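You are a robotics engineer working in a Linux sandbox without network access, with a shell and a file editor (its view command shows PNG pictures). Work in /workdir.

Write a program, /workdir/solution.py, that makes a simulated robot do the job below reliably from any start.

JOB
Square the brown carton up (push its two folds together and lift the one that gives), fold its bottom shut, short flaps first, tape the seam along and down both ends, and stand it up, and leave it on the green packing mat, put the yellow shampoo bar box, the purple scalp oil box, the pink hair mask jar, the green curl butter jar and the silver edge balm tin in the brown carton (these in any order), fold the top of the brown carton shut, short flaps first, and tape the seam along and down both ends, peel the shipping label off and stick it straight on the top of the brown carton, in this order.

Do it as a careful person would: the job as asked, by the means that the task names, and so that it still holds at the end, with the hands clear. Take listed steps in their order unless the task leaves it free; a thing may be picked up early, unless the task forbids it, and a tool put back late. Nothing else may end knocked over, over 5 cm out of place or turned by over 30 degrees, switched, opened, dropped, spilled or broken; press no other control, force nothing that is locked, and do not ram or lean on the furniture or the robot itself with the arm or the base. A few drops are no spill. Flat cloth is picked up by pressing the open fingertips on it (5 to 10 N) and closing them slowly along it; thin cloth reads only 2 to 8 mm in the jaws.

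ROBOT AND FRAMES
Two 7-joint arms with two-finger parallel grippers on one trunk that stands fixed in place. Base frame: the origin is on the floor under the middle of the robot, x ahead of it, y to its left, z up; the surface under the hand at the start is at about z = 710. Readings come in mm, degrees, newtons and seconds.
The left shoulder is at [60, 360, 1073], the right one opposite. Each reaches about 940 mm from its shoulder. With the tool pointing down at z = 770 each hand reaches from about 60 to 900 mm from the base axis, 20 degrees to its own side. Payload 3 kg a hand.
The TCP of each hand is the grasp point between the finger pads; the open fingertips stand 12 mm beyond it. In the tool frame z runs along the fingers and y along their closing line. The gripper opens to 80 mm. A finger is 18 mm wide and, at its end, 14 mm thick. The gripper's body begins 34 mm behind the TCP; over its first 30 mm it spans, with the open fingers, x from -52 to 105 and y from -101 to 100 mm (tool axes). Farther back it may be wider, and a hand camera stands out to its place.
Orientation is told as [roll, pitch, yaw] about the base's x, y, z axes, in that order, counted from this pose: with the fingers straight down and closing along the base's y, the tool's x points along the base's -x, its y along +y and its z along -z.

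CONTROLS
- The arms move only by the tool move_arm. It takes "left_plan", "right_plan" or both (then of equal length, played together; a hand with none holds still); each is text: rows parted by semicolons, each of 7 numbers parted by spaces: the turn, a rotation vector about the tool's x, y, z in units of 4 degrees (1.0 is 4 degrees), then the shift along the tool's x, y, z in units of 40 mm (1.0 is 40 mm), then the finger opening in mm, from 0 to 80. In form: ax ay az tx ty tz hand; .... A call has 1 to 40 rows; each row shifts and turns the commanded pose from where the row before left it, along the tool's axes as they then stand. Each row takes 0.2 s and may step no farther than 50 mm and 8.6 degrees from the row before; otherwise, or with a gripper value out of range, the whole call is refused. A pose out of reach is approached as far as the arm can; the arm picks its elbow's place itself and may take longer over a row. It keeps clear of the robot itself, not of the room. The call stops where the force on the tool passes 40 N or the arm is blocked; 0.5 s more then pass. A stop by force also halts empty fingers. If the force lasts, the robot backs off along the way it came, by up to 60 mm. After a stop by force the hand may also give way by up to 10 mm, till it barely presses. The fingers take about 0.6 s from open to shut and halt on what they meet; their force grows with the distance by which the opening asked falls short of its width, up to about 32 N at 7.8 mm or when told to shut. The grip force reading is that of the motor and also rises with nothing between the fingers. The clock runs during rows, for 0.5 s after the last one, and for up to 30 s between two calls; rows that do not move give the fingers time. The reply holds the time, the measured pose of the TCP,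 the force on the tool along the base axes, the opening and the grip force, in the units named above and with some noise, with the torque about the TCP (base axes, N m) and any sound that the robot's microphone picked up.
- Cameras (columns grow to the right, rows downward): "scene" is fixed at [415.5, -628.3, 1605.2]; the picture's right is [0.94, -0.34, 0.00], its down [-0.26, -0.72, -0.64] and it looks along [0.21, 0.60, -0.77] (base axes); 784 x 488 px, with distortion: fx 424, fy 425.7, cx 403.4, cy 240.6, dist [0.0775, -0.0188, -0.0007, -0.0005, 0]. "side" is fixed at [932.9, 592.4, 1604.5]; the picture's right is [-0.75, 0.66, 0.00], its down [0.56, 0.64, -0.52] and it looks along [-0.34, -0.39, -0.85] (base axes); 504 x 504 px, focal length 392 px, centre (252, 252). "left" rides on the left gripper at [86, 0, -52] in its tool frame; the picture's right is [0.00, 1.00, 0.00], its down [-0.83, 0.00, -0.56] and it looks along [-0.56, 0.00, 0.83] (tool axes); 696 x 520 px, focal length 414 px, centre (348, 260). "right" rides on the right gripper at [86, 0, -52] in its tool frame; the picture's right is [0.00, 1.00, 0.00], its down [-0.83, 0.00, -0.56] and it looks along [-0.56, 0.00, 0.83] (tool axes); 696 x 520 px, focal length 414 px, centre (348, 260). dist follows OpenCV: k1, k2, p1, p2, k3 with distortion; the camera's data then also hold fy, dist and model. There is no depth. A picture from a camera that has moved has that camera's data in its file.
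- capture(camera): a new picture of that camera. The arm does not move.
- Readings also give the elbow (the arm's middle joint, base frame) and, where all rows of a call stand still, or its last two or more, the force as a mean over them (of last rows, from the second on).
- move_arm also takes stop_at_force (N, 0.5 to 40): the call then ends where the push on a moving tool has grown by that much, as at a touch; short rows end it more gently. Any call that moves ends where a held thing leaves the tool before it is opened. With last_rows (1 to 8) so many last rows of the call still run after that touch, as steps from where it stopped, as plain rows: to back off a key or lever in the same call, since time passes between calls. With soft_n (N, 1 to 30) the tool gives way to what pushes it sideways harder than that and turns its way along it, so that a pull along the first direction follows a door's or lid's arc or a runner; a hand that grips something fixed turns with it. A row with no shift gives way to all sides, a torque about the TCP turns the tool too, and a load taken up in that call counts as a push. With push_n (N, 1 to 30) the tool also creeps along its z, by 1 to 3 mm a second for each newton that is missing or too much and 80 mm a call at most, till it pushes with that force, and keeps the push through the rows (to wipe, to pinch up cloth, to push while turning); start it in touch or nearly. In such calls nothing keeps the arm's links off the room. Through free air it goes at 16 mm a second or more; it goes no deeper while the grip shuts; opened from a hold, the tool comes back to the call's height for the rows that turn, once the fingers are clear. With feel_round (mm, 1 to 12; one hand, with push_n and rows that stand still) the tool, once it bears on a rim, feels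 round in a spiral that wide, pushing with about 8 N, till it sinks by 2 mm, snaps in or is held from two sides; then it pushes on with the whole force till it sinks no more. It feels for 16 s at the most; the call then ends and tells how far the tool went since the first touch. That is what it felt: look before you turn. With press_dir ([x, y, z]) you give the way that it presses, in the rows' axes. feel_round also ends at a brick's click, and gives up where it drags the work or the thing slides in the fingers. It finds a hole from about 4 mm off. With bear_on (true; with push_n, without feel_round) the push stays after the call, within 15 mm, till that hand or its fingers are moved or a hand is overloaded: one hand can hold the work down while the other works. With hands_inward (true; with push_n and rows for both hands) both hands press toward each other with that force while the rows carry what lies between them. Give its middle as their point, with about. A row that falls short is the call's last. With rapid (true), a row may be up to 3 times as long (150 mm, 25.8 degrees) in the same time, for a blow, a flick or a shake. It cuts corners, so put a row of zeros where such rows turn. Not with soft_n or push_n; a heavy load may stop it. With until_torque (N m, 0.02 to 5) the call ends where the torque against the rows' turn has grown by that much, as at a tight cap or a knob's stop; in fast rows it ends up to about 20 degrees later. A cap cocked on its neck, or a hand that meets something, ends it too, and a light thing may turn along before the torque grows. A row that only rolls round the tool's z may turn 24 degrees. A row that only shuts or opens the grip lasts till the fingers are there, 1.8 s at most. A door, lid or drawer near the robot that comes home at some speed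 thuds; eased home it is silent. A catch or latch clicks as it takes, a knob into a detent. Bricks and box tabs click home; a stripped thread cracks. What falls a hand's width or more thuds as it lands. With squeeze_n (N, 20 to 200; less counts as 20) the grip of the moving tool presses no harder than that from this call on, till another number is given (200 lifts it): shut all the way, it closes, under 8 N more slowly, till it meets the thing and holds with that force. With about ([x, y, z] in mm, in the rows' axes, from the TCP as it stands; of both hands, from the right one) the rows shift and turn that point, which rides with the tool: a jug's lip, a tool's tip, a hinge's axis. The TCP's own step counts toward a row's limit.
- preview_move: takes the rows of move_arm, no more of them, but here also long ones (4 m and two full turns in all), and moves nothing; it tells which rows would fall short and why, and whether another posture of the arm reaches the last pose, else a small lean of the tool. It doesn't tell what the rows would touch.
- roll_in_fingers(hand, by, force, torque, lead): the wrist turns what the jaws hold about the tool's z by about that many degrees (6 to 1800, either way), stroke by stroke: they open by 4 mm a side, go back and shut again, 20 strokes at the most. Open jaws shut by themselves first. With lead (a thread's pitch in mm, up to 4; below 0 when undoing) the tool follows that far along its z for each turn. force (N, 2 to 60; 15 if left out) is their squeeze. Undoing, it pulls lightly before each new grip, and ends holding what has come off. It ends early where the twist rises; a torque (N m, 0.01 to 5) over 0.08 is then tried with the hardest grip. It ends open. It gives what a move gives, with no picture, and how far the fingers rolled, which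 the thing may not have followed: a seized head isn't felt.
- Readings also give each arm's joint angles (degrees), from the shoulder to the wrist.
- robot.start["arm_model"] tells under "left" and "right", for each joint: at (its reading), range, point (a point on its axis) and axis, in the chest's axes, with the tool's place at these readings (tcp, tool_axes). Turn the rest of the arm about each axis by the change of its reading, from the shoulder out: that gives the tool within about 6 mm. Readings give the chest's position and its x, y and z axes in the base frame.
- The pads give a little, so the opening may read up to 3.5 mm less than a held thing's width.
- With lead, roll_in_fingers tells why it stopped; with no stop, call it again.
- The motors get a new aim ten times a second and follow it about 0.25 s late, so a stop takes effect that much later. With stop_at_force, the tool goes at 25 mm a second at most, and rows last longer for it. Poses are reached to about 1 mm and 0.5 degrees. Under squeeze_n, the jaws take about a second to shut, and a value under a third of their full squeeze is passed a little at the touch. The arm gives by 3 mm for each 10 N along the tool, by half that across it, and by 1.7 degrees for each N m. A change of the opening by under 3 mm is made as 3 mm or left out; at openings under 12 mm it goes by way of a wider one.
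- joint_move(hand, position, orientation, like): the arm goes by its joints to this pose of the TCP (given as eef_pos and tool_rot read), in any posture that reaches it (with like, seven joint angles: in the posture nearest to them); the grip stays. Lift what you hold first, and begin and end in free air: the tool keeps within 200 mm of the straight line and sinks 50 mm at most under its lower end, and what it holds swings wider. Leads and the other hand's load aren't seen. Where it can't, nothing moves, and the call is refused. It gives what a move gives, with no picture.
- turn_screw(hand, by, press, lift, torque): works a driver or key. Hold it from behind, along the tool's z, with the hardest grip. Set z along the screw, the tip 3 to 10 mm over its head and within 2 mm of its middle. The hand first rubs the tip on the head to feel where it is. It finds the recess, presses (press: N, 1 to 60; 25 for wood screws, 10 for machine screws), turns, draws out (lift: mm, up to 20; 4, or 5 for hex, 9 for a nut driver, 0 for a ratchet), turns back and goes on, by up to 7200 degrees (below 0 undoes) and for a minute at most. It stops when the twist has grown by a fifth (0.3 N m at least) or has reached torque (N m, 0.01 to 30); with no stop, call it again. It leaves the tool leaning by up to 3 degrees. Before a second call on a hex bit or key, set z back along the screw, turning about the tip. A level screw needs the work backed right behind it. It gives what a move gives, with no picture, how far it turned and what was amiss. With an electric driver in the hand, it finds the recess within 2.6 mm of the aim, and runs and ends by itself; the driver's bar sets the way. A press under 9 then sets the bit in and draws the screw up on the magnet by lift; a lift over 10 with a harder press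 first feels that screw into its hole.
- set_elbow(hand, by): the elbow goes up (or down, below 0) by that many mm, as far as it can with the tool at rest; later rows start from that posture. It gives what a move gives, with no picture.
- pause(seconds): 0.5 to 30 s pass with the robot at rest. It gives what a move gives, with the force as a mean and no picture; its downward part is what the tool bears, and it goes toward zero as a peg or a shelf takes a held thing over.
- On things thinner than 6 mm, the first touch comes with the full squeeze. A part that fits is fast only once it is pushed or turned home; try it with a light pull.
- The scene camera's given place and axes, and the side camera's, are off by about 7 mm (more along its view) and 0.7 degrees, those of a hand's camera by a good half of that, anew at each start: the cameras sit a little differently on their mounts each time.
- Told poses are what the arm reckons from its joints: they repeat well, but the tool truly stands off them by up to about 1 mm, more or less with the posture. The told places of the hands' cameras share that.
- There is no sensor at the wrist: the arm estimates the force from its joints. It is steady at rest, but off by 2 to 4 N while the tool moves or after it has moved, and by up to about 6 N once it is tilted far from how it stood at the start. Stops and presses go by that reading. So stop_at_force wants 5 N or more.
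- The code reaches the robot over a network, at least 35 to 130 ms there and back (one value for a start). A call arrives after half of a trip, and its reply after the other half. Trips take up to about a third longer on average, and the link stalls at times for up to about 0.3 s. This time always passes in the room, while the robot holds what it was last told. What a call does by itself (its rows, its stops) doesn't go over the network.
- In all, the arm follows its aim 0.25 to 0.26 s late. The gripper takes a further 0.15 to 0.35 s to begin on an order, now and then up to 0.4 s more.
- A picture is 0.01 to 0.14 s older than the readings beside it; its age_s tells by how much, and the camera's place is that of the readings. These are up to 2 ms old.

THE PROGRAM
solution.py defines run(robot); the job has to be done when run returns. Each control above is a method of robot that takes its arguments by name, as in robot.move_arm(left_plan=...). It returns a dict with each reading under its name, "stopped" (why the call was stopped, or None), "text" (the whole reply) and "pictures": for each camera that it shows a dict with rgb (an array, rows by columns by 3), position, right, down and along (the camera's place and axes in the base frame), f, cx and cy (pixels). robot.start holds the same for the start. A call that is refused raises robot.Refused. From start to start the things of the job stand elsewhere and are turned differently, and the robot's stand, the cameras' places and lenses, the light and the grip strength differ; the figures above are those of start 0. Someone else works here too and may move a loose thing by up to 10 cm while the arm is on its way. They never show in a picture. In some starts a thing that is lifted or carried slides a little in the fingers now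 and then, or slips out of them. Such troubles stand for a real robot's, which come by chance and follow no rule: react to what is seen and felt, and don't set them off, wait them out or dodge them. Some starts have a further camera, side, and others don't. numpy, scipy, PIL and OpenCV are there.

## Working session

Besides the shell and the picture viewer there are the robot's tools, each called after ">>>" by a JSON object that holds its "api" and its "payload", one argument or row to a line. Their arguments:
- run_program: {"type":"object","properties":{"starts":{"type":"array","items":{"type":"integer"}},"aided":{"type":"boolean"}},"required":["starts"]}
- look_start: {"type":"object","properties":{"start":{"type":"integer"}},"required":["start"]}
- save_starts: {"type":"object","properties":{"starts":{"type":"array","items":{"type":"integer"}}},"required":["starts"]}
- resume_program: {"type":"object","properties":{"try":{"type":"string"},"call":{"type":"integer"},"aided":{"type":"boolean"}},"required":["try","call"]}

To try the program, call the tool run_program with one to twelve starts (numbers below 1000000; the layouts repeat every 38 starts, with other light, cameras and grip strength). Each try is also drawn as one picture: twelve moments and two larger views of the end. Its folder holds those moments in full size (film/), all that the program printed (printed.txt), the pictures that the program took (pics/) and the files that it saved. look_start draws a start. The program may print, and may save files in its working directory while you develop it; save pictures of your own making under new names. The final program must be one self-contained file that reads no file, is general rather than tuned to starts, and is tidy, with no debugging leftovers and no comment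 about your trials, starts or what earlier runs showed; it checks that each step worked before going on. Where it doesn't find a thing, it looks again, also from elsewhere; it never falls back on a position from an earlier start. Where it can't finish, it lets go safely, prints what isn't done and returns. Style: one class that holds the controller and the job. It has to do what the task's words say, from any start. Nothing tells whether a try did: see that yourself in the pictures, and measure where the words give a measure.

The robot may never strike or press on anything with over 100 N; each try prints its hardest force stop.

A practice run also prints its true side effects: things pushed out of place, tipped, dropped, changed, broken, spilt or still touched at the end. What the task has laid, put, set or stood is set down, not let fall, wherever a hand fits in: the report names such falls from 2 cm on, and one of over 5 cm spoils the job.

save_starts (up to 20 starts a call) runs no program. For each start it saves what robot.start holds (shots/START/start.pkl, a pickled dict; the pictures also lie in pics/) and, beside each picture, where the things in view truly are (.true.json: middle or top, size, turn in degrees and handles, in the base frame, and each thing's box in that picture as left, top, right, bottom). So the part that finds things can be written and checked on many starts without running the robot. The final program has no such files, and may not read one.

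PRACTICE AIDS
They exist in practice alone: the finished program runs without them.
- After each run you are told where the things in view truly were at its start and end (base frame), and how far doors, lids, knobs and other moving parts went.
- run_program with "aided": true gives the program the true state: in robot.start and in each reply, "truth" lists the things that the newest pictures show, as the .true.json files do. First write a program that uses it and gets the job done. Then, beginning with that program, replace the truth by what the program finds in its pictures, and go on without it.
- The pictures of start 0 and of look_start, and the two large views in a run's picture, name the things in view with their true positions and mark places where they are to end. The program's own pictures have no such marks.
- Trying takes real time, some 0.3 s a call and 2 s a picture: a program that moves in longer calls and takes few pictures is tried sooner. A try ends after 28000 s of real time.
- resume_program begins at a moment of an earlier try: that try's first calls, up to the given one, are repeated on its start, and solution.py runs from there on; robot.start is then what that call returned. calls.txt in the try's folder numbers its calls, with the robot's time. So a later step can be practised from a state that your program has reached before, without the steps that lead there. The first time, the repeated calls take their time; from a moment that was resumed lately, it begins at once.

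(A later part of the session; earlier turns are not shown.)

```bash
cd /workdir; for f in e15 e16 e17; do echo "== $f"; cat dev/$f.py; done; for r in 020 021 022 023 024; do echo "== $r"; tail -n +1 runs/${r}_start0/printed.txt | cut -c1-170 | head -30; done | head -120
```

```text
== e15
class X(Base, Dbg):
    def flip(b, K, half, grip, rise, end):
        def hand(side, gap, a):
            return ry(a - 40) @ shift(0, side * (half + 15 + gap), 0) @ rx(-side * 55) @ rz(-90 * side) @ DOWN
        def both(P, gap, a): return [P @ hand(s, gap, a) for s in (1, -1)]
        P = K @ shift(grip[0], 0, grip[1])
        b.move(*both(shift(0, 0, 130) @ P, 50, 20), jaws={'left': 50, 'right': 50})
        b.move(*both(P, 25, 0))
        b.move(*both(P, -4, 0), step=6); b.st('gap')
        b.tr()
        for a, z in rise:
            t = a / 90
            c = blend(K, end, t); c[2, 3] = 712 + z
            b.move(*both(c @ ry(a) @ shift(grip[0], 0, grip[1]) @ ry(-a), -4, a), step=10, swing=3); b.st('a%d' % a); b.tr()
        for k in range(5):
            b.move(shift(0, 0, -2.5) @ b.aim['left'], shift(0, 0, -2.5) @ b.aim['right']); b.st('down')
            if b.force('left')[2] + b.force('right')[2] > 4 and k > 1: break
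        b.move(end @ shift(0, 30, 0) @ inv(end) @ b.aim['left'], end @ shift(0, -30, 0) @ inv(end) @ b.aim['right'], step=10); b.st('free'); b.tr()

def run(robot):
    b = X(robot)
    b.move(shift(0, 40, 80) @ b.aim['left'], shift(0, -20, 80) @ b.aim['right'])
    K = shift(676, 112, 712 + 78.5) @ rz(5) @ shift(0, -4, 0)
    end = shift(650, 55, 0)
    b.flip(K, 108.5, (-10, 25), ((0, 90), (15, 125), (30, 150), (45, 158), (60, 160), (75, 152), (90, 133)), end)
== e16
class X(Base, Dbg): pass
def run(robot):
    b = X(robot)
    top = 721.5
    def L(x, y, gap, tilt=0, roll=0, op=60):
        return shift(x, y, top + gap + 12 * cosd(tilt) * cosd(roll) + 9 * sind(abs(tilt)) + (op / 2 + 12) * sind(abs(roll))) @ rx(-tilt) @ rz(90) @ rx(roll) @ DOWN
    b.move(L(675, 130, 100), shift(675, -100, 850) @ rx(20) @ rz(90) @ DOWN, jaws={'left': 60, 'right': 80})
    b.move(right=shift(680, -100, top + 17) @ rx(20) @ rz(90) @ DOWN); b.move(right=shift(680, -100, top + 4) @ rx(20) @ rz(90) @ DOWN, step=4); b.st('hold', ['right'])
    for tilt, roll, op in ((0, 0, 60), (15, 0, 60), (25, 0, 60), (35, 0, 60), (0, 15, 60), (0, 25, 60)):
        f = lambda y, g: L(675, y, g, tilt, roll, op) if not tilt else L(675, y, g, tilt, roll, op)
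        b.move(f(190, 15)); b.move(f(190, -3), step=5, rest=3); a = b.force('left')
        b.move(f(200, -3), step=4); c = b.force('left')
        b.move(f(180, -3), step=4); d = b.force('left')
        print(tilt, roll, a, c, d, 'mu %.2f' % ((d[1] - c[1]) / (c[2] + d[2])), b.thing('brown carton')['centre'], b.now['stopped'])
        b.move(f(180, 15))
== e17
class X(Base, Dbg): pass
def run(robot):
    b = X(robot); b.jaws = {'left': 50, 'right': 50}
    K = shift(674, 111, 712 + 78.5) @ rz(7) @ shift(0, -4, 0)
    def hand(side, gap):
        return shift(0, side * (108.5 + 15 + gap), 0) @ rx(-side * 55) @ rz(-90 * side) @ DOWN
    b.move(shift(0, 20, 140) @ b.aim['left'], K @ hand(-1, 25))
    top = lambda x, g: K @ shift(x, 0, 78.5 + 12 + g) @ rz(-90) @ DOWN
    b.move(top(0, 20)); b.move(top(0, -3), step=5); b.st('press top', ['left']); b.tr()
    b.move(top(-12, -3), step=5); b.st('drag top', ['left']); b.tr()
    K = K @ shift(-10, 0, 0)
    for x, g in ((0, 0), (0, -3), (12, -3), (-12, -3), (0, 20)):
        b.move(right=K @ shift(x, 0, 20) @ hand(-1, g), step=5); b.st('right %d %d' % (x, g)); b.tr()
    b.move(top(0, 50)); b.move(K @ shift(0, 0, 130) @ hand(1, 40), jaws={'left': 0, 'right': 0}); b.move(K @ hand(1, 20), K @ hand(-1, 20))
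    for x, z, g in ((0, 0, -3), (0, 10, -3), (10, 10, -3)):
        b.move(*[K @ shift(x, 0, z) @ hand(s, g) for s in (1, -1)], step=5); b.st('shut x%d z%d' % (x, z)); b.tr()
== 020
z0 t62 L [657 229 816] e[0.6 3.1 0.7] F[-0.9 8.8 0.5] op50.1 | R [678 -16 814] e[ 1.7 -4.2 -1.6] F[-2.3 -7.9 -0.5] op50.1 
[-0.27, -0.32, 0.14] [0.13, -0.12, -0.22]
   T  C[674.0, 111.0, 714.0] y-83.0 t0 bbf=0.0 btf=0.0 bw=92.3 fbf=0.0 lbf=0.0 ltf=0.0 lw=87.7 rbf=-0.0 rtf=-0.0 rw=87.7
z2 t64 L [657 230 818] e[1.1 3.3 0.4] F[-1.2 8.6 0.5] op50.1 | R [679 -16 816] e[ 2.1 -4. -1.1] F[-1.7 -7.1 -0.6] op50.1 
[-0.25, -0.33, 0.22] [0.08, -0.1, -0.26]
   T  C[673.0, 111.0, 714.0] y-83.0 t0 bbf=0.0 btf=0.0 bw=92.2 fbf=0.0 lbf=0.0 ltf=0.0 lw=87.8 rbf=-0.0 rtf=-0.0 rw=87.8
z5 t65 L [657 230 821] e[1. 3.3 0.6] F[-0.9 8.6 0. ] op50.1 | R [679 -16 820] e[ 2.4 -4.3 -1. ] F[-1.7 -6.3 0.1] op50.1 
[-0.1, -0.32, 0.07] [-0.06, 0.01, -0.31]
   T  C[674.0, 111.0, 714.0] y-83.0 t0 bbf=0.0 btf=0.0 bw=92.2 fbf=0.0 lbf=0.0 ltf=0.0 lw=87.8 rbf=-0.0 rtf=-0.0 rw=87.8
z5 t67 L [656 223 821] e[0.2 0.4 0.8] F[1. 4.1 0.3] op50.1 | R [677 -8 820] e[ 0.3 -0.6 -0.8] F[-0.8 -2.2 -0.1] op50.1 
[-0.1, -0.09, 0.05] [0.04, -0.01, -0.14]
   T  C[681.0, 119.0, 743.0] y-79.0 t16 bbf=0.0 bw=113.7 fbf=0.0 ftf=0.0 lbf=0.0 ltf=0.0 lw=66.3 rbf=-0.0 rtf=-0.0 rw=66.3
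z10 t68 L [656 222 826] e[ 0.2 -0.2 0.6] F[-0.2 3.3 0.3] op50.1 | R [677 -8 825] e[ 0.5 -0.3 -0.2] F[ 0.4 -1.6 -2.6] op50.1 
[-0.1, -0.32, 0.01] [0.25, 0.0, -0.1]
   T  C[681.0, 120.0, 743.0] y-79.0 t16 bbf=0.0 bw=114.3 fbf=0.0 ftf=0.0 lbf=0.0 ltf=0.0 lw=65.7 rbf=-0.0 rtf=-0.0 rw=65.7
z20 t70 L [656 222 836] e[-0.1 -0.5 0. ] F[ 0.8 2.9 -0.2] op50.1 | R [677 -8 835] e[ 0.3 -0.6 -0.5] F[-1.8 -0.6 -0.9] op50.1 
[0.0, -0.3, 0.08] [0.05, -0.03, -0.35]
   T  C[681.0, 123.0, 743.0] y-78.0 t16 bbf=0.0 btf=0.0 bw=114.5 fbf=0.0 lbf=0.0 ltf=0.0 lw=65.5 rbf=-0.0 rtf=-0.0 rw=65.5
== 021
hold t7 R [ 682 -100 734] e[1.6 0.1 8.9] F[-6.1 0.4 19.4] op80.1 
0 0 [-4.3  2.5 11.3] [-2.1 -7.1 10. ] [-0.5 10.6 10.9] mu 0.85 [675.0, 122.0, 716.0] None
15 0 [-4.5  3.2 11.8] [-0.2 -6.6  8.5] [-0.7  9.9 11.1] mu 0.84 [676.0, 122.0, 716.0] None
25 0 [-3.   1.  11.6] [ 0.9 -7.2  9.3] [-0.4  9.7 10.8] mu 0.84 [676.0, 122.0, 717.0] None
35 0 [-1.5  1.  10.8] [ 0.1 -7.8  9.8] [-0.2 11.5 12.2] mu 0.88 [677.0, 122.0, 716.0] None
0 15 [-5.3  2.8 10.6] [-1.5 -8.3  8.6] [-4.5  9.1 16.1] mu 0.70 [677.0, 122.0, 715.0] None
0 25 [-4.7  0.9 12.7] [ -2.4 -11.7  12. ] [-2.  14.3 12.8] mu 1.05 [679.0, 121.0, 717.0] None
== 022
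x0 z-8 t61 L [656 230 808] e[0.4 3.3 0.2] F[-1.5 7.7 1.8] op50.1 | R [679 -16 806] e[ 1.8 -4.1 -1. ] F[-0.5 -8.6 -0.5] op50.1 
   T  C[674.0, 111.0, 714.0] y-83.0 t0 bbf=0.0 btf=0.0 bw=92.4 fbf=0.0 lbf=0.0 ltf=0.0 lw=87.7 rbf=-0.0 rtf=-0.0 rw=87.6
x12 z-8 t62 L [670 230 808] e[1.5 4.1 0.4] F[-1.4 8.9 1.1] op50.1 | R [691 -15 806] e[ 1.9 -3.5 -1.2] F[-0.1 -7. -1.5] op50.1 
   T  C[674.0, 110.0, 714.0] y-83.0 t0 bbf=0.0 btf=0.0 bw=92.5 ftf=0.0 lbf=0.0 ltf=0.0 lw=87.5 rbf=-0.0 rtf=-0.0 rw=87.5
x0 z0 t63 L [657 229 816] e[0.9 3.2 0.9] F[-1.4 8.  0.5] op50.1 | R [679 -16 815] e[ 2.3 -4.2 -0.8] F[-1.2 -8.5 -1.2] op50.1 
   T  C[674.0, 111.0, 714.0] y-83.0 t0 bbf=0.0 btf=0.0 bw=92.5 fbf=0.0 lbf=0.0 ltf=0.0 lw=87.6 rbf=-0.0 rtf=-0.0 rw=87.5
x0 z10 t64 L [657 230 825] e[ 1.2 3.3 -0.1] F[-1.  8.4 0.1] op50.1 | R [679 -16 824] e[ 2. -4. -1.9] F[-1.7 -6.8 -1.3] op50.1 
   T  C[673.0, 111.0, 715.0] y-83.0 t0 bbf=0.0 btf=0.0 bw=92.4 fbf=0.0 lbf=0.0 ltf=0.0 lw=87.6 rbf=-0.0 rtf=-0.0 rw=87.6
off t65 L [654 249 816] e[ 0.3 -0.7 0.6] F[0.2 1.4 0.8] op50.1 | R [680 -35 815] e[ 0.7 0.8 -0.3] F[-1.3 -1.5 0.2] op50.1 
   T  C[674.0, 111.0, 714.0] y-83.0 t0 bbf=0.0 btf=0.0 bw=92.9 fbf=0.0 lbf=0.0 ltf=0.0 lw=87.1 rbf=-0.0 rtf=-0.0 rw=87.1
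off t67 L [665 249 846] e[ 1.3 -0.6 0.7] F[ 1.9 2.3 -1.5] op50.1 | R [689 -34 846] e[-0.2 -0.4 0.1] F[ 0.1 -0.6 -2.3] op50.1 
   T  C[674.0, 111.0, 714.0] y-83.0 t0 bbf=0.0 btf=0.0 bw=93.0 ftf=0.0 lbf=0.0 ltf=0.0 lw=87.0 rbf=-0.0 rtf=-0.0 rw=87.0
x0 z0 t69 L [666 229 846] e[ 0.8 -1.2 0.2] F[ 0.8 1.7 -0.1] op50.1 | R [687 -14 845] e[ 0.4 -0.4 -0.6] F[ 0.2 -0.7 -0.6] op50.1 
   T  C[673.0, 112.0, 714.0] y-83.0 t0 bbf=0.0 btf=0.0 bw=92.6 ftf=0.0 lbf=0.0 ltf=0.0 lw=87.4 rbf=-0.0 rtf=-0.0 rw=87.4
x0 z0 t69 L [667 228 846] e[1.4 1.6 0.7] F[0. 5.5 0.7] op50.1 | R [687 -13 844] e[ 0.6 -2.6 -1.1] F[ 0.5 -4.2 -0.3] op50.1 
   T  C[672.0, 113.0, 714.0] y-85.0 t0 bbf=0.0 btf=0.0 bw=92.8 ftf=0.0 lbf=0.0 ltf=0.0 lw=87.2 rbf=-0.0 rtf=-0.0 rw=87.2
x0 z0 t70 L [667 228 846] e[1. 4.8 1. ] F[-0.2 9.9 0.5] op50.1 | R [688 -12 844] e[ 2. -5. -1.3] F[ 1.6 -9.4 -0.1] op50.1 
   T  C[673.0, 113.0, 716.0] y-85.0 t1 bbf=0.0 btf=0.0 bw=94.0 ftf=0.0 lbf=0.0 ltf=0.0 lw=86.0 rbf=-0.0 rtf=-0.0 rw=86.0
x0 z10 t71 L [667 223 856] e[ 0.3 -0.4 0.4] F[ 0.8 2. -0.5] op50.1 | R [687 -7 855] e[ 0.7 0.2 -0.2] F[-0.7 -0.7 -0.9] op50.1 
   T  C[672.0, 126.0, 734.0] y-85.0 t11 bbf=0.0 btf=0.0 bw=111.0 ftf=0.0 lbf=0.0 ltf=0.0 lw=69.0 rbf=-0.0 rtf=0.1 rw=69.0
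x0 z20 t72 L [667 223 866] e[0.3 0.3 0.6] F[ 0.9 2.8 -0.1] op50.1 | R [687 -8 865] e[ 0.6 -0.8 -0.7] F[ 0.3 -1.7 -2.1] op50.1 
   T  C[671.0, 133.0, 730.0] y-85.0 t9 bbf=0.0 btf=0.0 bw=111.0 ftf=0.0 lbf=0.0 ltf=0.0 lw=69.0 rbf=-0.0 rtf=0.2 rw=69.0
== 023
touch t61 L [656 230 816] e[ 0.1 -0.4 0.3] F[-0.2 1.7 0.9] op50.1 | R [677 -16 815] e[ 0.2 0.1 -0.4] F[-1.8 -1.8 0. ] op50.1 
   T  C[674.0, 111.0, 714.0] y-83.0 t0 bbf=0.0 btf=0.0 bw=92.2 fbf=0.0 lbf=0.0 ltf=0.0 lw=87.8 rbf=-0.0 rtf=-0.0 rw=87.8
(0, 0, 0) t62 L [656 229 816] e[ 0.9 -0.9 0.7] F[-1.  6.2 0.5] op50.1 | R [678 -16 815] e[ 0.9 -0.3 -0.8] F[-0.5 -6.4 -0.3] op50.1 
   T  C[674.0, 111.0, 714.0] y-83.0 t0 bbf=0.0 btf=0.0 bw=92.4 fbf=0.0 lbf=0.0 ltf=0.0 lw=87.6 rbf=-0.0 rtf=-0.0 rw=87.6
(0, 0, 2) t64 L [657 230 826] e[ 1.  0. 10.8] F[-1.6 5.6 0. ] op50.1 | R [677 -16 824] e[0. 0.3 8.7] F[-0.7 -5.4 -0.2] op50.1 
   T  C[673.0, 111.0, 714.0] y-83.0 t0 bbf=0.0 btf=0.0 bw=92.0 fbf=0.0 lbf=0.0 ltf=0.0 lw=88.0 rbf=-0.0 rtf=-0.0 rw=88.0
(0, 0, 3) t66 L [656 230 841] e[ 0.7 -0.4 25.4] F[-0.6 8.1 -1.1] op50.1 | R [678 -16 840] e[ 0.8 -0. 24.3] F[ 0.5 -6.5 -0.5] op50.1 
   T  C[673.0, 111.0, 714.0] y-83.0 t0 bbf=0.0 btf=0.0 bw=91.9 fbf=0.0 lbf=0.0 ltf=0.0 lw=88.1 rbf=-0.0 rtf=-0.0 rw=88.1
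(3, 0, 0) t67 L [671 230 841] e[15.2 -0.4 25.7] F[ 0.9 6.4 -1. ] op50.1 | R [692 -16 840] e[15.3 -0.1 24.3] F[-0.5 -5.9 -0.9] op50.1 
   T  C[673.0, 111.0, 714.0] y-83.0 t0 bbf=0.0 btf=0.0 bw=92.3 ftf=0.0 lbf=0.0 ltf=0.0 lw=87.7 rbf=-0.0 rtf=-0.0 rw=87.7
time_s: 67.2
left_eef_pos: [670.8, 229.8, 841.2]
left_tool_rot: [55.3, -38.8, -127.2]
left_force: [0.9, 6.4, -1.0]
left_moment: [-0.24, -0.36, 0.19]
left_opening: 50.1
left_grasp_force: 0.1
left_joint angles: [-60.9, 72.1, 69.2, 124.7, 33.9, 1.1, -166.1]
left_elbow: [277.8, 593.0, 1142.1]
right_eef_pos: [692.5, -16.0, 839.8]
right_tool_rot: [-55.4, -38.9, 137.3]
right_force: [-0.5, -5.9, -0.9]
right_moment: [0.17, 0.01, -0.06]
right_opening: 50.1
right_grasp_force: 0.1
right_joint angles: [-25.4, 67.2, 61.6, 102.1, 62.2, 6.4, -180.8]
right_elbow: [367.6, -426.0, 1158.8]
left joints allow a turn about the tool's z of: [120.0, -310.0]
right joints allow a turn about the tool's z of: [300.0, -130.0]
chest position: [0.0, 0.0, 1073.2]
== 024
press top t64 L [675 107 881] e[ 0.1 -0.2 3.2] F[-2.3 0.5 6.4] op50.1 
   T  C[676.0, 112.0, 714.0] y-85.0 t0 bbf=0.0 btf=0.0 bw=93.3 fbf=0.0 lbf=0.0 ltf=0.0 lw=86.7 rbf=-0.0 rtf=-0.0 rw=86.7
drag top t65 L [664 106 881] e[1.6 0. 3.1] F[2.3 0.5 5.2] op50.1 
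   T  C[671.0, 113.0, 714.0] y-85.0 t0 bbf=0.0 btf=0.0 bw=93.8 fbf=0.3 lbf=0.0 ltf=0.0 lw=86.2 rbf=-0.0 rtf=-0.0 rw=86.2
right 0 0 t67 L [664 106 881] e[1.5 0.4 3. ] F[2.3 1.5 5.2] op50.1 | R [680 -17 811] e[-0. -0.2 0.8] F[-1. -1.1 -1.9] op50.1 
   T  C[671.0, 113.0, 714.0] y-85.0 t0 bbf=0.0 btf=0.0 bw=93.7 fbf=0.3 lbf=0.0 ltf=0.0 lw=86.3 rbf=-0.0 rtf=-0.0 rw=86.3
right 0 -3 t68 L [664 106 881] e[0.9 0.7 2.9] F[0.2 2.5 5.9] op49.8 | R [680 -15 811] e[ 1.1 -1.2 0.1] F[-1.1 -2.8 -1.8] op50.1 
   T  C[670.0, 114.0, 714.0] y-84.0 t0 bbf=0.0 btf=0.0 bw=93.8 fbf=0.3 lbf=0.0 ltf=0.0 lw=86.2 rbf=-0.0 rtf=-0.0 rw=86.2
right 12 -3 t69 L [664 106 881] e[0.9 0.8 2.9] F[0.5 2.2 5.5] op50.1 | R [691 -14 810] e[ 0.1 -1.9 -0.1] F[-2.2 -2.6 -0.4] op49.8 
   T  C[670.0, 114.0, 714.0] y-84.0 t0 bbf=0.0 btf=0.0 bw=93.8 ftf=0.0 lbf=0.0 ltf=0.0 lw=86.2 rbf=-0.0 rtf=-0.0 rw=86.2
right -12 -3 t71 L [664 106 881] e[0.9 0.8 2.9] F[0.7 2.3 5.1] op50.1 | R [668 -16 810] e[ 0.5 -1.1 -0.1] F[-1.9 -4.1 -0.9] op50.1 
   T  C[670.0, 114.0, 714.0] y-84.0 t0 bbf=0.0 btf=0.0 bw=93.9 fbf=0.3 lbf=0.0 ltf=0.0 lw=86.1 rbf=-0.0 rtf=-0.0 rw=86.1
right 0 20 t73 L [664 106 881] e[1.1 0. 2.9] F[1.3 0.5 5.2] op50.1 | R [682 -37 810] e[-0.3 -0.1 -0.3] F[-2.3 -0.9 -1.4] op50.1 
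   T  C[670.0, 114.0, 714.0] y-84.0 t0 bbf=0.0 btf=0.0 bw=94.2 fbf=0.3 lbf=0.0 ltf=0.0 lw=85.8 rbf=-0.0 rtf=-0.0 rw=85.8
shut x0 z0 t80 L [651 229 791] e[0.7 3.5 0.3] F[0.8 6.9 1.4] op0.0 | R [680 -16 790] e[ 1.1 -1.9 -0.5] F[-0.6 -7.2 -0.5] op0.0 
   T  C[671.0, 115.0, 714.0] y-83.0 t0 bbf=0.0 btf=0.0 bw=96.1 fbf=0.3 lbf=0.0 ltf=0.0 lw=83.9 rbf=-0.0 rtf=-0.0 rw=83.9
shut x0 z10 t81 L [651 229 801] e[0.8 3.2 0.4] F[-0.2 5. -0.3] op0.0 | R [680 -16 800] e[ 0.8 -2. -0.3] F[-1. -5.7 0.2] op0.0 
   T  C[671.0, 115.0, 716.0] y-83.0 t1 bbf=0.0 btf=0.0 bw=97.0 fbf=0.3 lbf=0.0 ltf=0.0 lw=83.0 rbf=-0.0 rtf=-0.0 rw=83.0
shut x10 z10 t82 L [660 229 801] e[-0.2 2.8 0.3] F[-1.1 5.3 -0.3] op0.0 | R [690 -14 800] e[ 0.5 -1.8 -0.9] F[-1.2 -5.5 -0.8] op0.0 
   T  C[672.0, 116.0, 717.0] y-83.0 t2 bbf=0.0 btf=0.0 bw=97.9 ftf=0.0 lbf=0.0 ltf=0.0 lw=82.1 rbf=-0.0 rtf=-0.0 rw=82.1
```

```bash
cd /workdir; ls; ls dev; cat dev/motion.py dev/dbg.py
```

```text
dev
pics
runs
shots
solution.py
start0
v
aik.py
base0.py
chk.py
dbg.py
e1.py
e10.py
e11.py
e12.py
e13.py
e14.py
e15.py
e16.py
e17.py
e18.py
e19.py
e2.py
e20.py
e21.py
e22.py
e23.py
e24.py
e25.py
e26.py
e27.py
e28.py
e29.py
e3.py
e30.py
e31.py
e32.py
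e4.py
e5.py
e6.py
e7.py
e8.py
e9.py
kin.py
mont.py
motion.py
ortho.py
import numpy as np
import cv2
from scipy.spatial.transform import Rotation

HANDS = ('left', 'right')
DOWN = np.diag([-1.0, 1.0, -1.0, 1.0])


def turn(axis, degrees):
    T = np.eye(4)
    T[:3, :3] = Rotation.from_euler(axis, degrees, degrees=True).as_matrix()
    return T


def shift(x, y, z):
    T = np.eye(4)
    T[:3, 3] = x, y, z
    return T


def rx(a): return turn('x', a)
def ry(a): return turn('y', a)
def rz(a): return turn('z', a)
inv = np.linalg.inv


def sind(a): return np.sin(np.radians(a))
def cosd(a): return np.cos(np.radians(a))


def angle_between(A, B):
    return np.degrees(Rotation.from_matrix(A[:3, :3].T @ B[:3, :3]).magnitude())


def blend(A, B, t):
    T = shift(*(A[:3, 3] * (1 - t) + B[:3, 3] * t))
    T[:3, :3] = A[:3, :3] @ Rotation.from_rotvec(t * Rotation.from_matrix(A[:3, :3].T @ B[:3, :3]).as_rotvec()).as_matrix()
    return T


class Base:
    def __init__(self, robot):
        self.robot = robot
        self.now = robot.start
        self.aim = {h: self.tool(h) for h in HANDS}
        self.jaws = {h: float(np.clip(round(self.now[h + '_opening']), 0, 80)) for h in HANDS}

    def tool(self, hand):
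        roll, pitch, yaw = self.now[hand + '_tool_rot']
        return shift(*self.now[hand + '_eef_pos']) @ rz(yaw) @ ry(pitch) @ rx(roll) @ DOWN

    def force(self, hand):
        return np.array(self.now[hand + '_force'])

    def move(self, left=None, right=None, jaws=None, step=45.0, swing=8.0, rest=0, **options):
        paths = {h: [p] if isinstance(p, np.ndarray) else list(p) for h, p in zip(HANDS, (left, right)) if p is not None}
        self.jaws.update(jaws or {})
        for h in jaws or {}:
            paths.setdefault(h, [self.aim[h]])
        legs = max(len(p) for p in paths.values())
        poses = {h: [self.aim[h]] for h in paths}
        for k in range(legs):
            ends = {h: (poses[h][-1], p[min(k, len(p) - 1)]) for h, p in paths.items()}
            n = int(np.ceil(max(max(np.linalg.norm(a[:3, 3] - b[:3, 3]) / step, angle_between(a, b) / swing, 0.5) for a, b in ends.values())))
            for h, (a, b) in ends.items():
                poses[h] += [blend(a, b, (i + 1) / n) for i in range(n)]
        for p in poses.values():
            p += [p[-1]] * rest
        count = len(next(iter(poses.values()))) - 1
        for first in range(0, count, 40):
            last = min(first + 40, count)
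            plans = {h + '_plan': '; '.join(self.row(p[i], p[i + 1], self.jaws[h]) for i in range(first, last)) for h, p in poses.items()}
            self.now = self.robot.move_arm(**plans, **options)
            short = False
            for h, p in poses.items():
                gap = np.linalg.norm(self.tool(h)[:3, 3] - p[last][:3, 3])
                lost = self.now['stopped'] or gap > 3 + 0.5 * np.linalg.norm(self.force(h)) or 'short' in self.now['text']
                self.aim[h] = self.tool(h) if lost else p[last]
                short = short or bool(lost)
            if short:
                return False
        return True

    @staticmethod
    def row(a, b, opening):
        d = inv(a) @ b
        values = np.r_[np.degrees(Rotation.from_matrix(d[:3, :3]).as_rotvec()) / 4, d[:3, 3] / 40, opening]
        return ' '.join('%.6f' % v for v in values)

import pickle, time
class Dbg:
    def thing(s, name):
        for t in s.now.get('truth') or []:
            if t['name'] == name: return t
    def tr(s, pre=''):
        out = []
        for t in s.now.get('truth') or []:
            n = t['name']
            if n == 'brown carton': out.append('C%s y%s t%s' % (t['centre'], t['yaw'], t['tilt']))
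            elif 'now' in t: out.append(''.join(w[0] for w in n.split()[2:]).replace('f', 'F', 0) + '=%.1f' % t['now'])
            elif n == 'red tape gun': out.append('G%s y%s t%s' % (t['centre'], t['yaw'], t['tilt']))
            elif n == 'shipping label' and getattr(s, 'showlabel', 0): out.append('L%s y%s t%s %s' % (t['centre'], t['yaw'], t['tilt'], t['foot_top_z']))
        print('   T', pre, ' '.join(sorted(out)))
    def st(s, pre='', hands=HANDS, q=False):
        o = []
        for h in hands:
            M = s.tool(h)
            o.append('%s %s e%s F%s op%.1f' % (h[0].upper(), np.round(M[:3, 3]).astype(int), np.round(M[:3, 3] - s.aim[h][:3, 3], 1), np.round(s.force(h), 1), s.now[h + '_opening']) + (' q%s' % np.round(s.now[h + '_joint angles']).astype(int) if q else ''))
        extra = [l for l in s.now['text'].split('\n') if not any(l.startswith(k) for k in ('left_', 'right_', 'time', 'chest', 'left joints', 'right joints', 'stops so'))]
        print(pre, 't%.0f' % s.now['time_s'], ' | '.join(o).replace('  ', ' '), ' '.join(extra)[:260])
    def snap(s, cam, name):
        s.now = r = s.robot.capture(camera=cam)
        p = r['pictures'][cam]
        cv2.imwrite(name + '.png', np.asarray(p['rgb'])[:, :, ::-1])
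        pickle.dump({'pic': {k: p[k] for k in p}, 'truth': r.get('truth')}, open(name + '.pkl', 'wb'))
    def eye(s, eye, at, yaw):
        a = np.array(at, float) - eye; a /= np.linalg.norm(a)
        r = rz(yaw)[:3, 1]; r = r - a * (r @ a); r /= np.linalg.norm(r)
        T = shift(*eye); T[:3, :3] = np.array([r, np.cross(a, r), a]).T
        Cm = shift(86, 0, -52); Cm[:3, :3] = np.array([[0, 1, 0], [-0.8271, 0, -0.5621], [-0.5621, 0, 0.8271]]).T
        return T @ inv(Cm)
    def jmove(b, h, T, like):
        R = T[:3, :3] @ DOWN[:3, :3]
        b.now = b.robot.joint_move(hand=h, position=[float(v) for v in T[:3, 3]], orientation=[float(v) for v in Rotation.from_matrix(R).as_euler('xyz', degrees=True)], like=like)
        b.aim[h] = b.tool(h)
    def fl(s, pre=''):
        d = {t['name']: t for t in s.now.get('truth') or []}
        c = d.get('brown carton')
        print('   F', pre, c and (c['centre'], c['yaw'], c['tilt']), ' '.join(sorted(''.join(w[0] for w in n.split()[2:]) + '=%.0f' % t['now'] for n, t in d.items() if 'now' in t and (abs(t['now']) > 1.5) and n[13:] not in ('back wall', 'left wall'))))
    def trueC(s, like=None, cam='side'):
        """carton frame from truth: origin at the middle of the upper long hinges"""
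        if cam: s.now = s.robot.capture(camera=cam)
        d = {t['name']: t for t in s.now.get('truth') or []}
        c = d['brown carton']; w = d.get('brown carton inside')
        yaw = c['yaw']
        walls = [d[n] for n in ('brown carton left wall', 'brown carton right wall') if n in d]
        th = walls[0]['now'] if walls else 88
        f = np.array(c['centre'])
        other = [np.array(d[n]['centre']) for n in ('brown carton back wall', 'brown carton left wall', 'brown carton right wall') if n in d][0]
        n = rz(yaw)[:3, 1]; sgn = np.sign((other - f) @ n)
        mid = f + n * sgn * 76.75
        if 'brown carton back wall' in d: mid = (f + np.array(d['brown carton back wall']['centre'])) / 2
        if like is not None and cosd(yaw - like) < 0: yaw += 180
        print('   C', np.round(mid, 1), yaw, th)
        return shift(mid[0], mid[1], f[2] + 50.7) @ rz(yaw)
```

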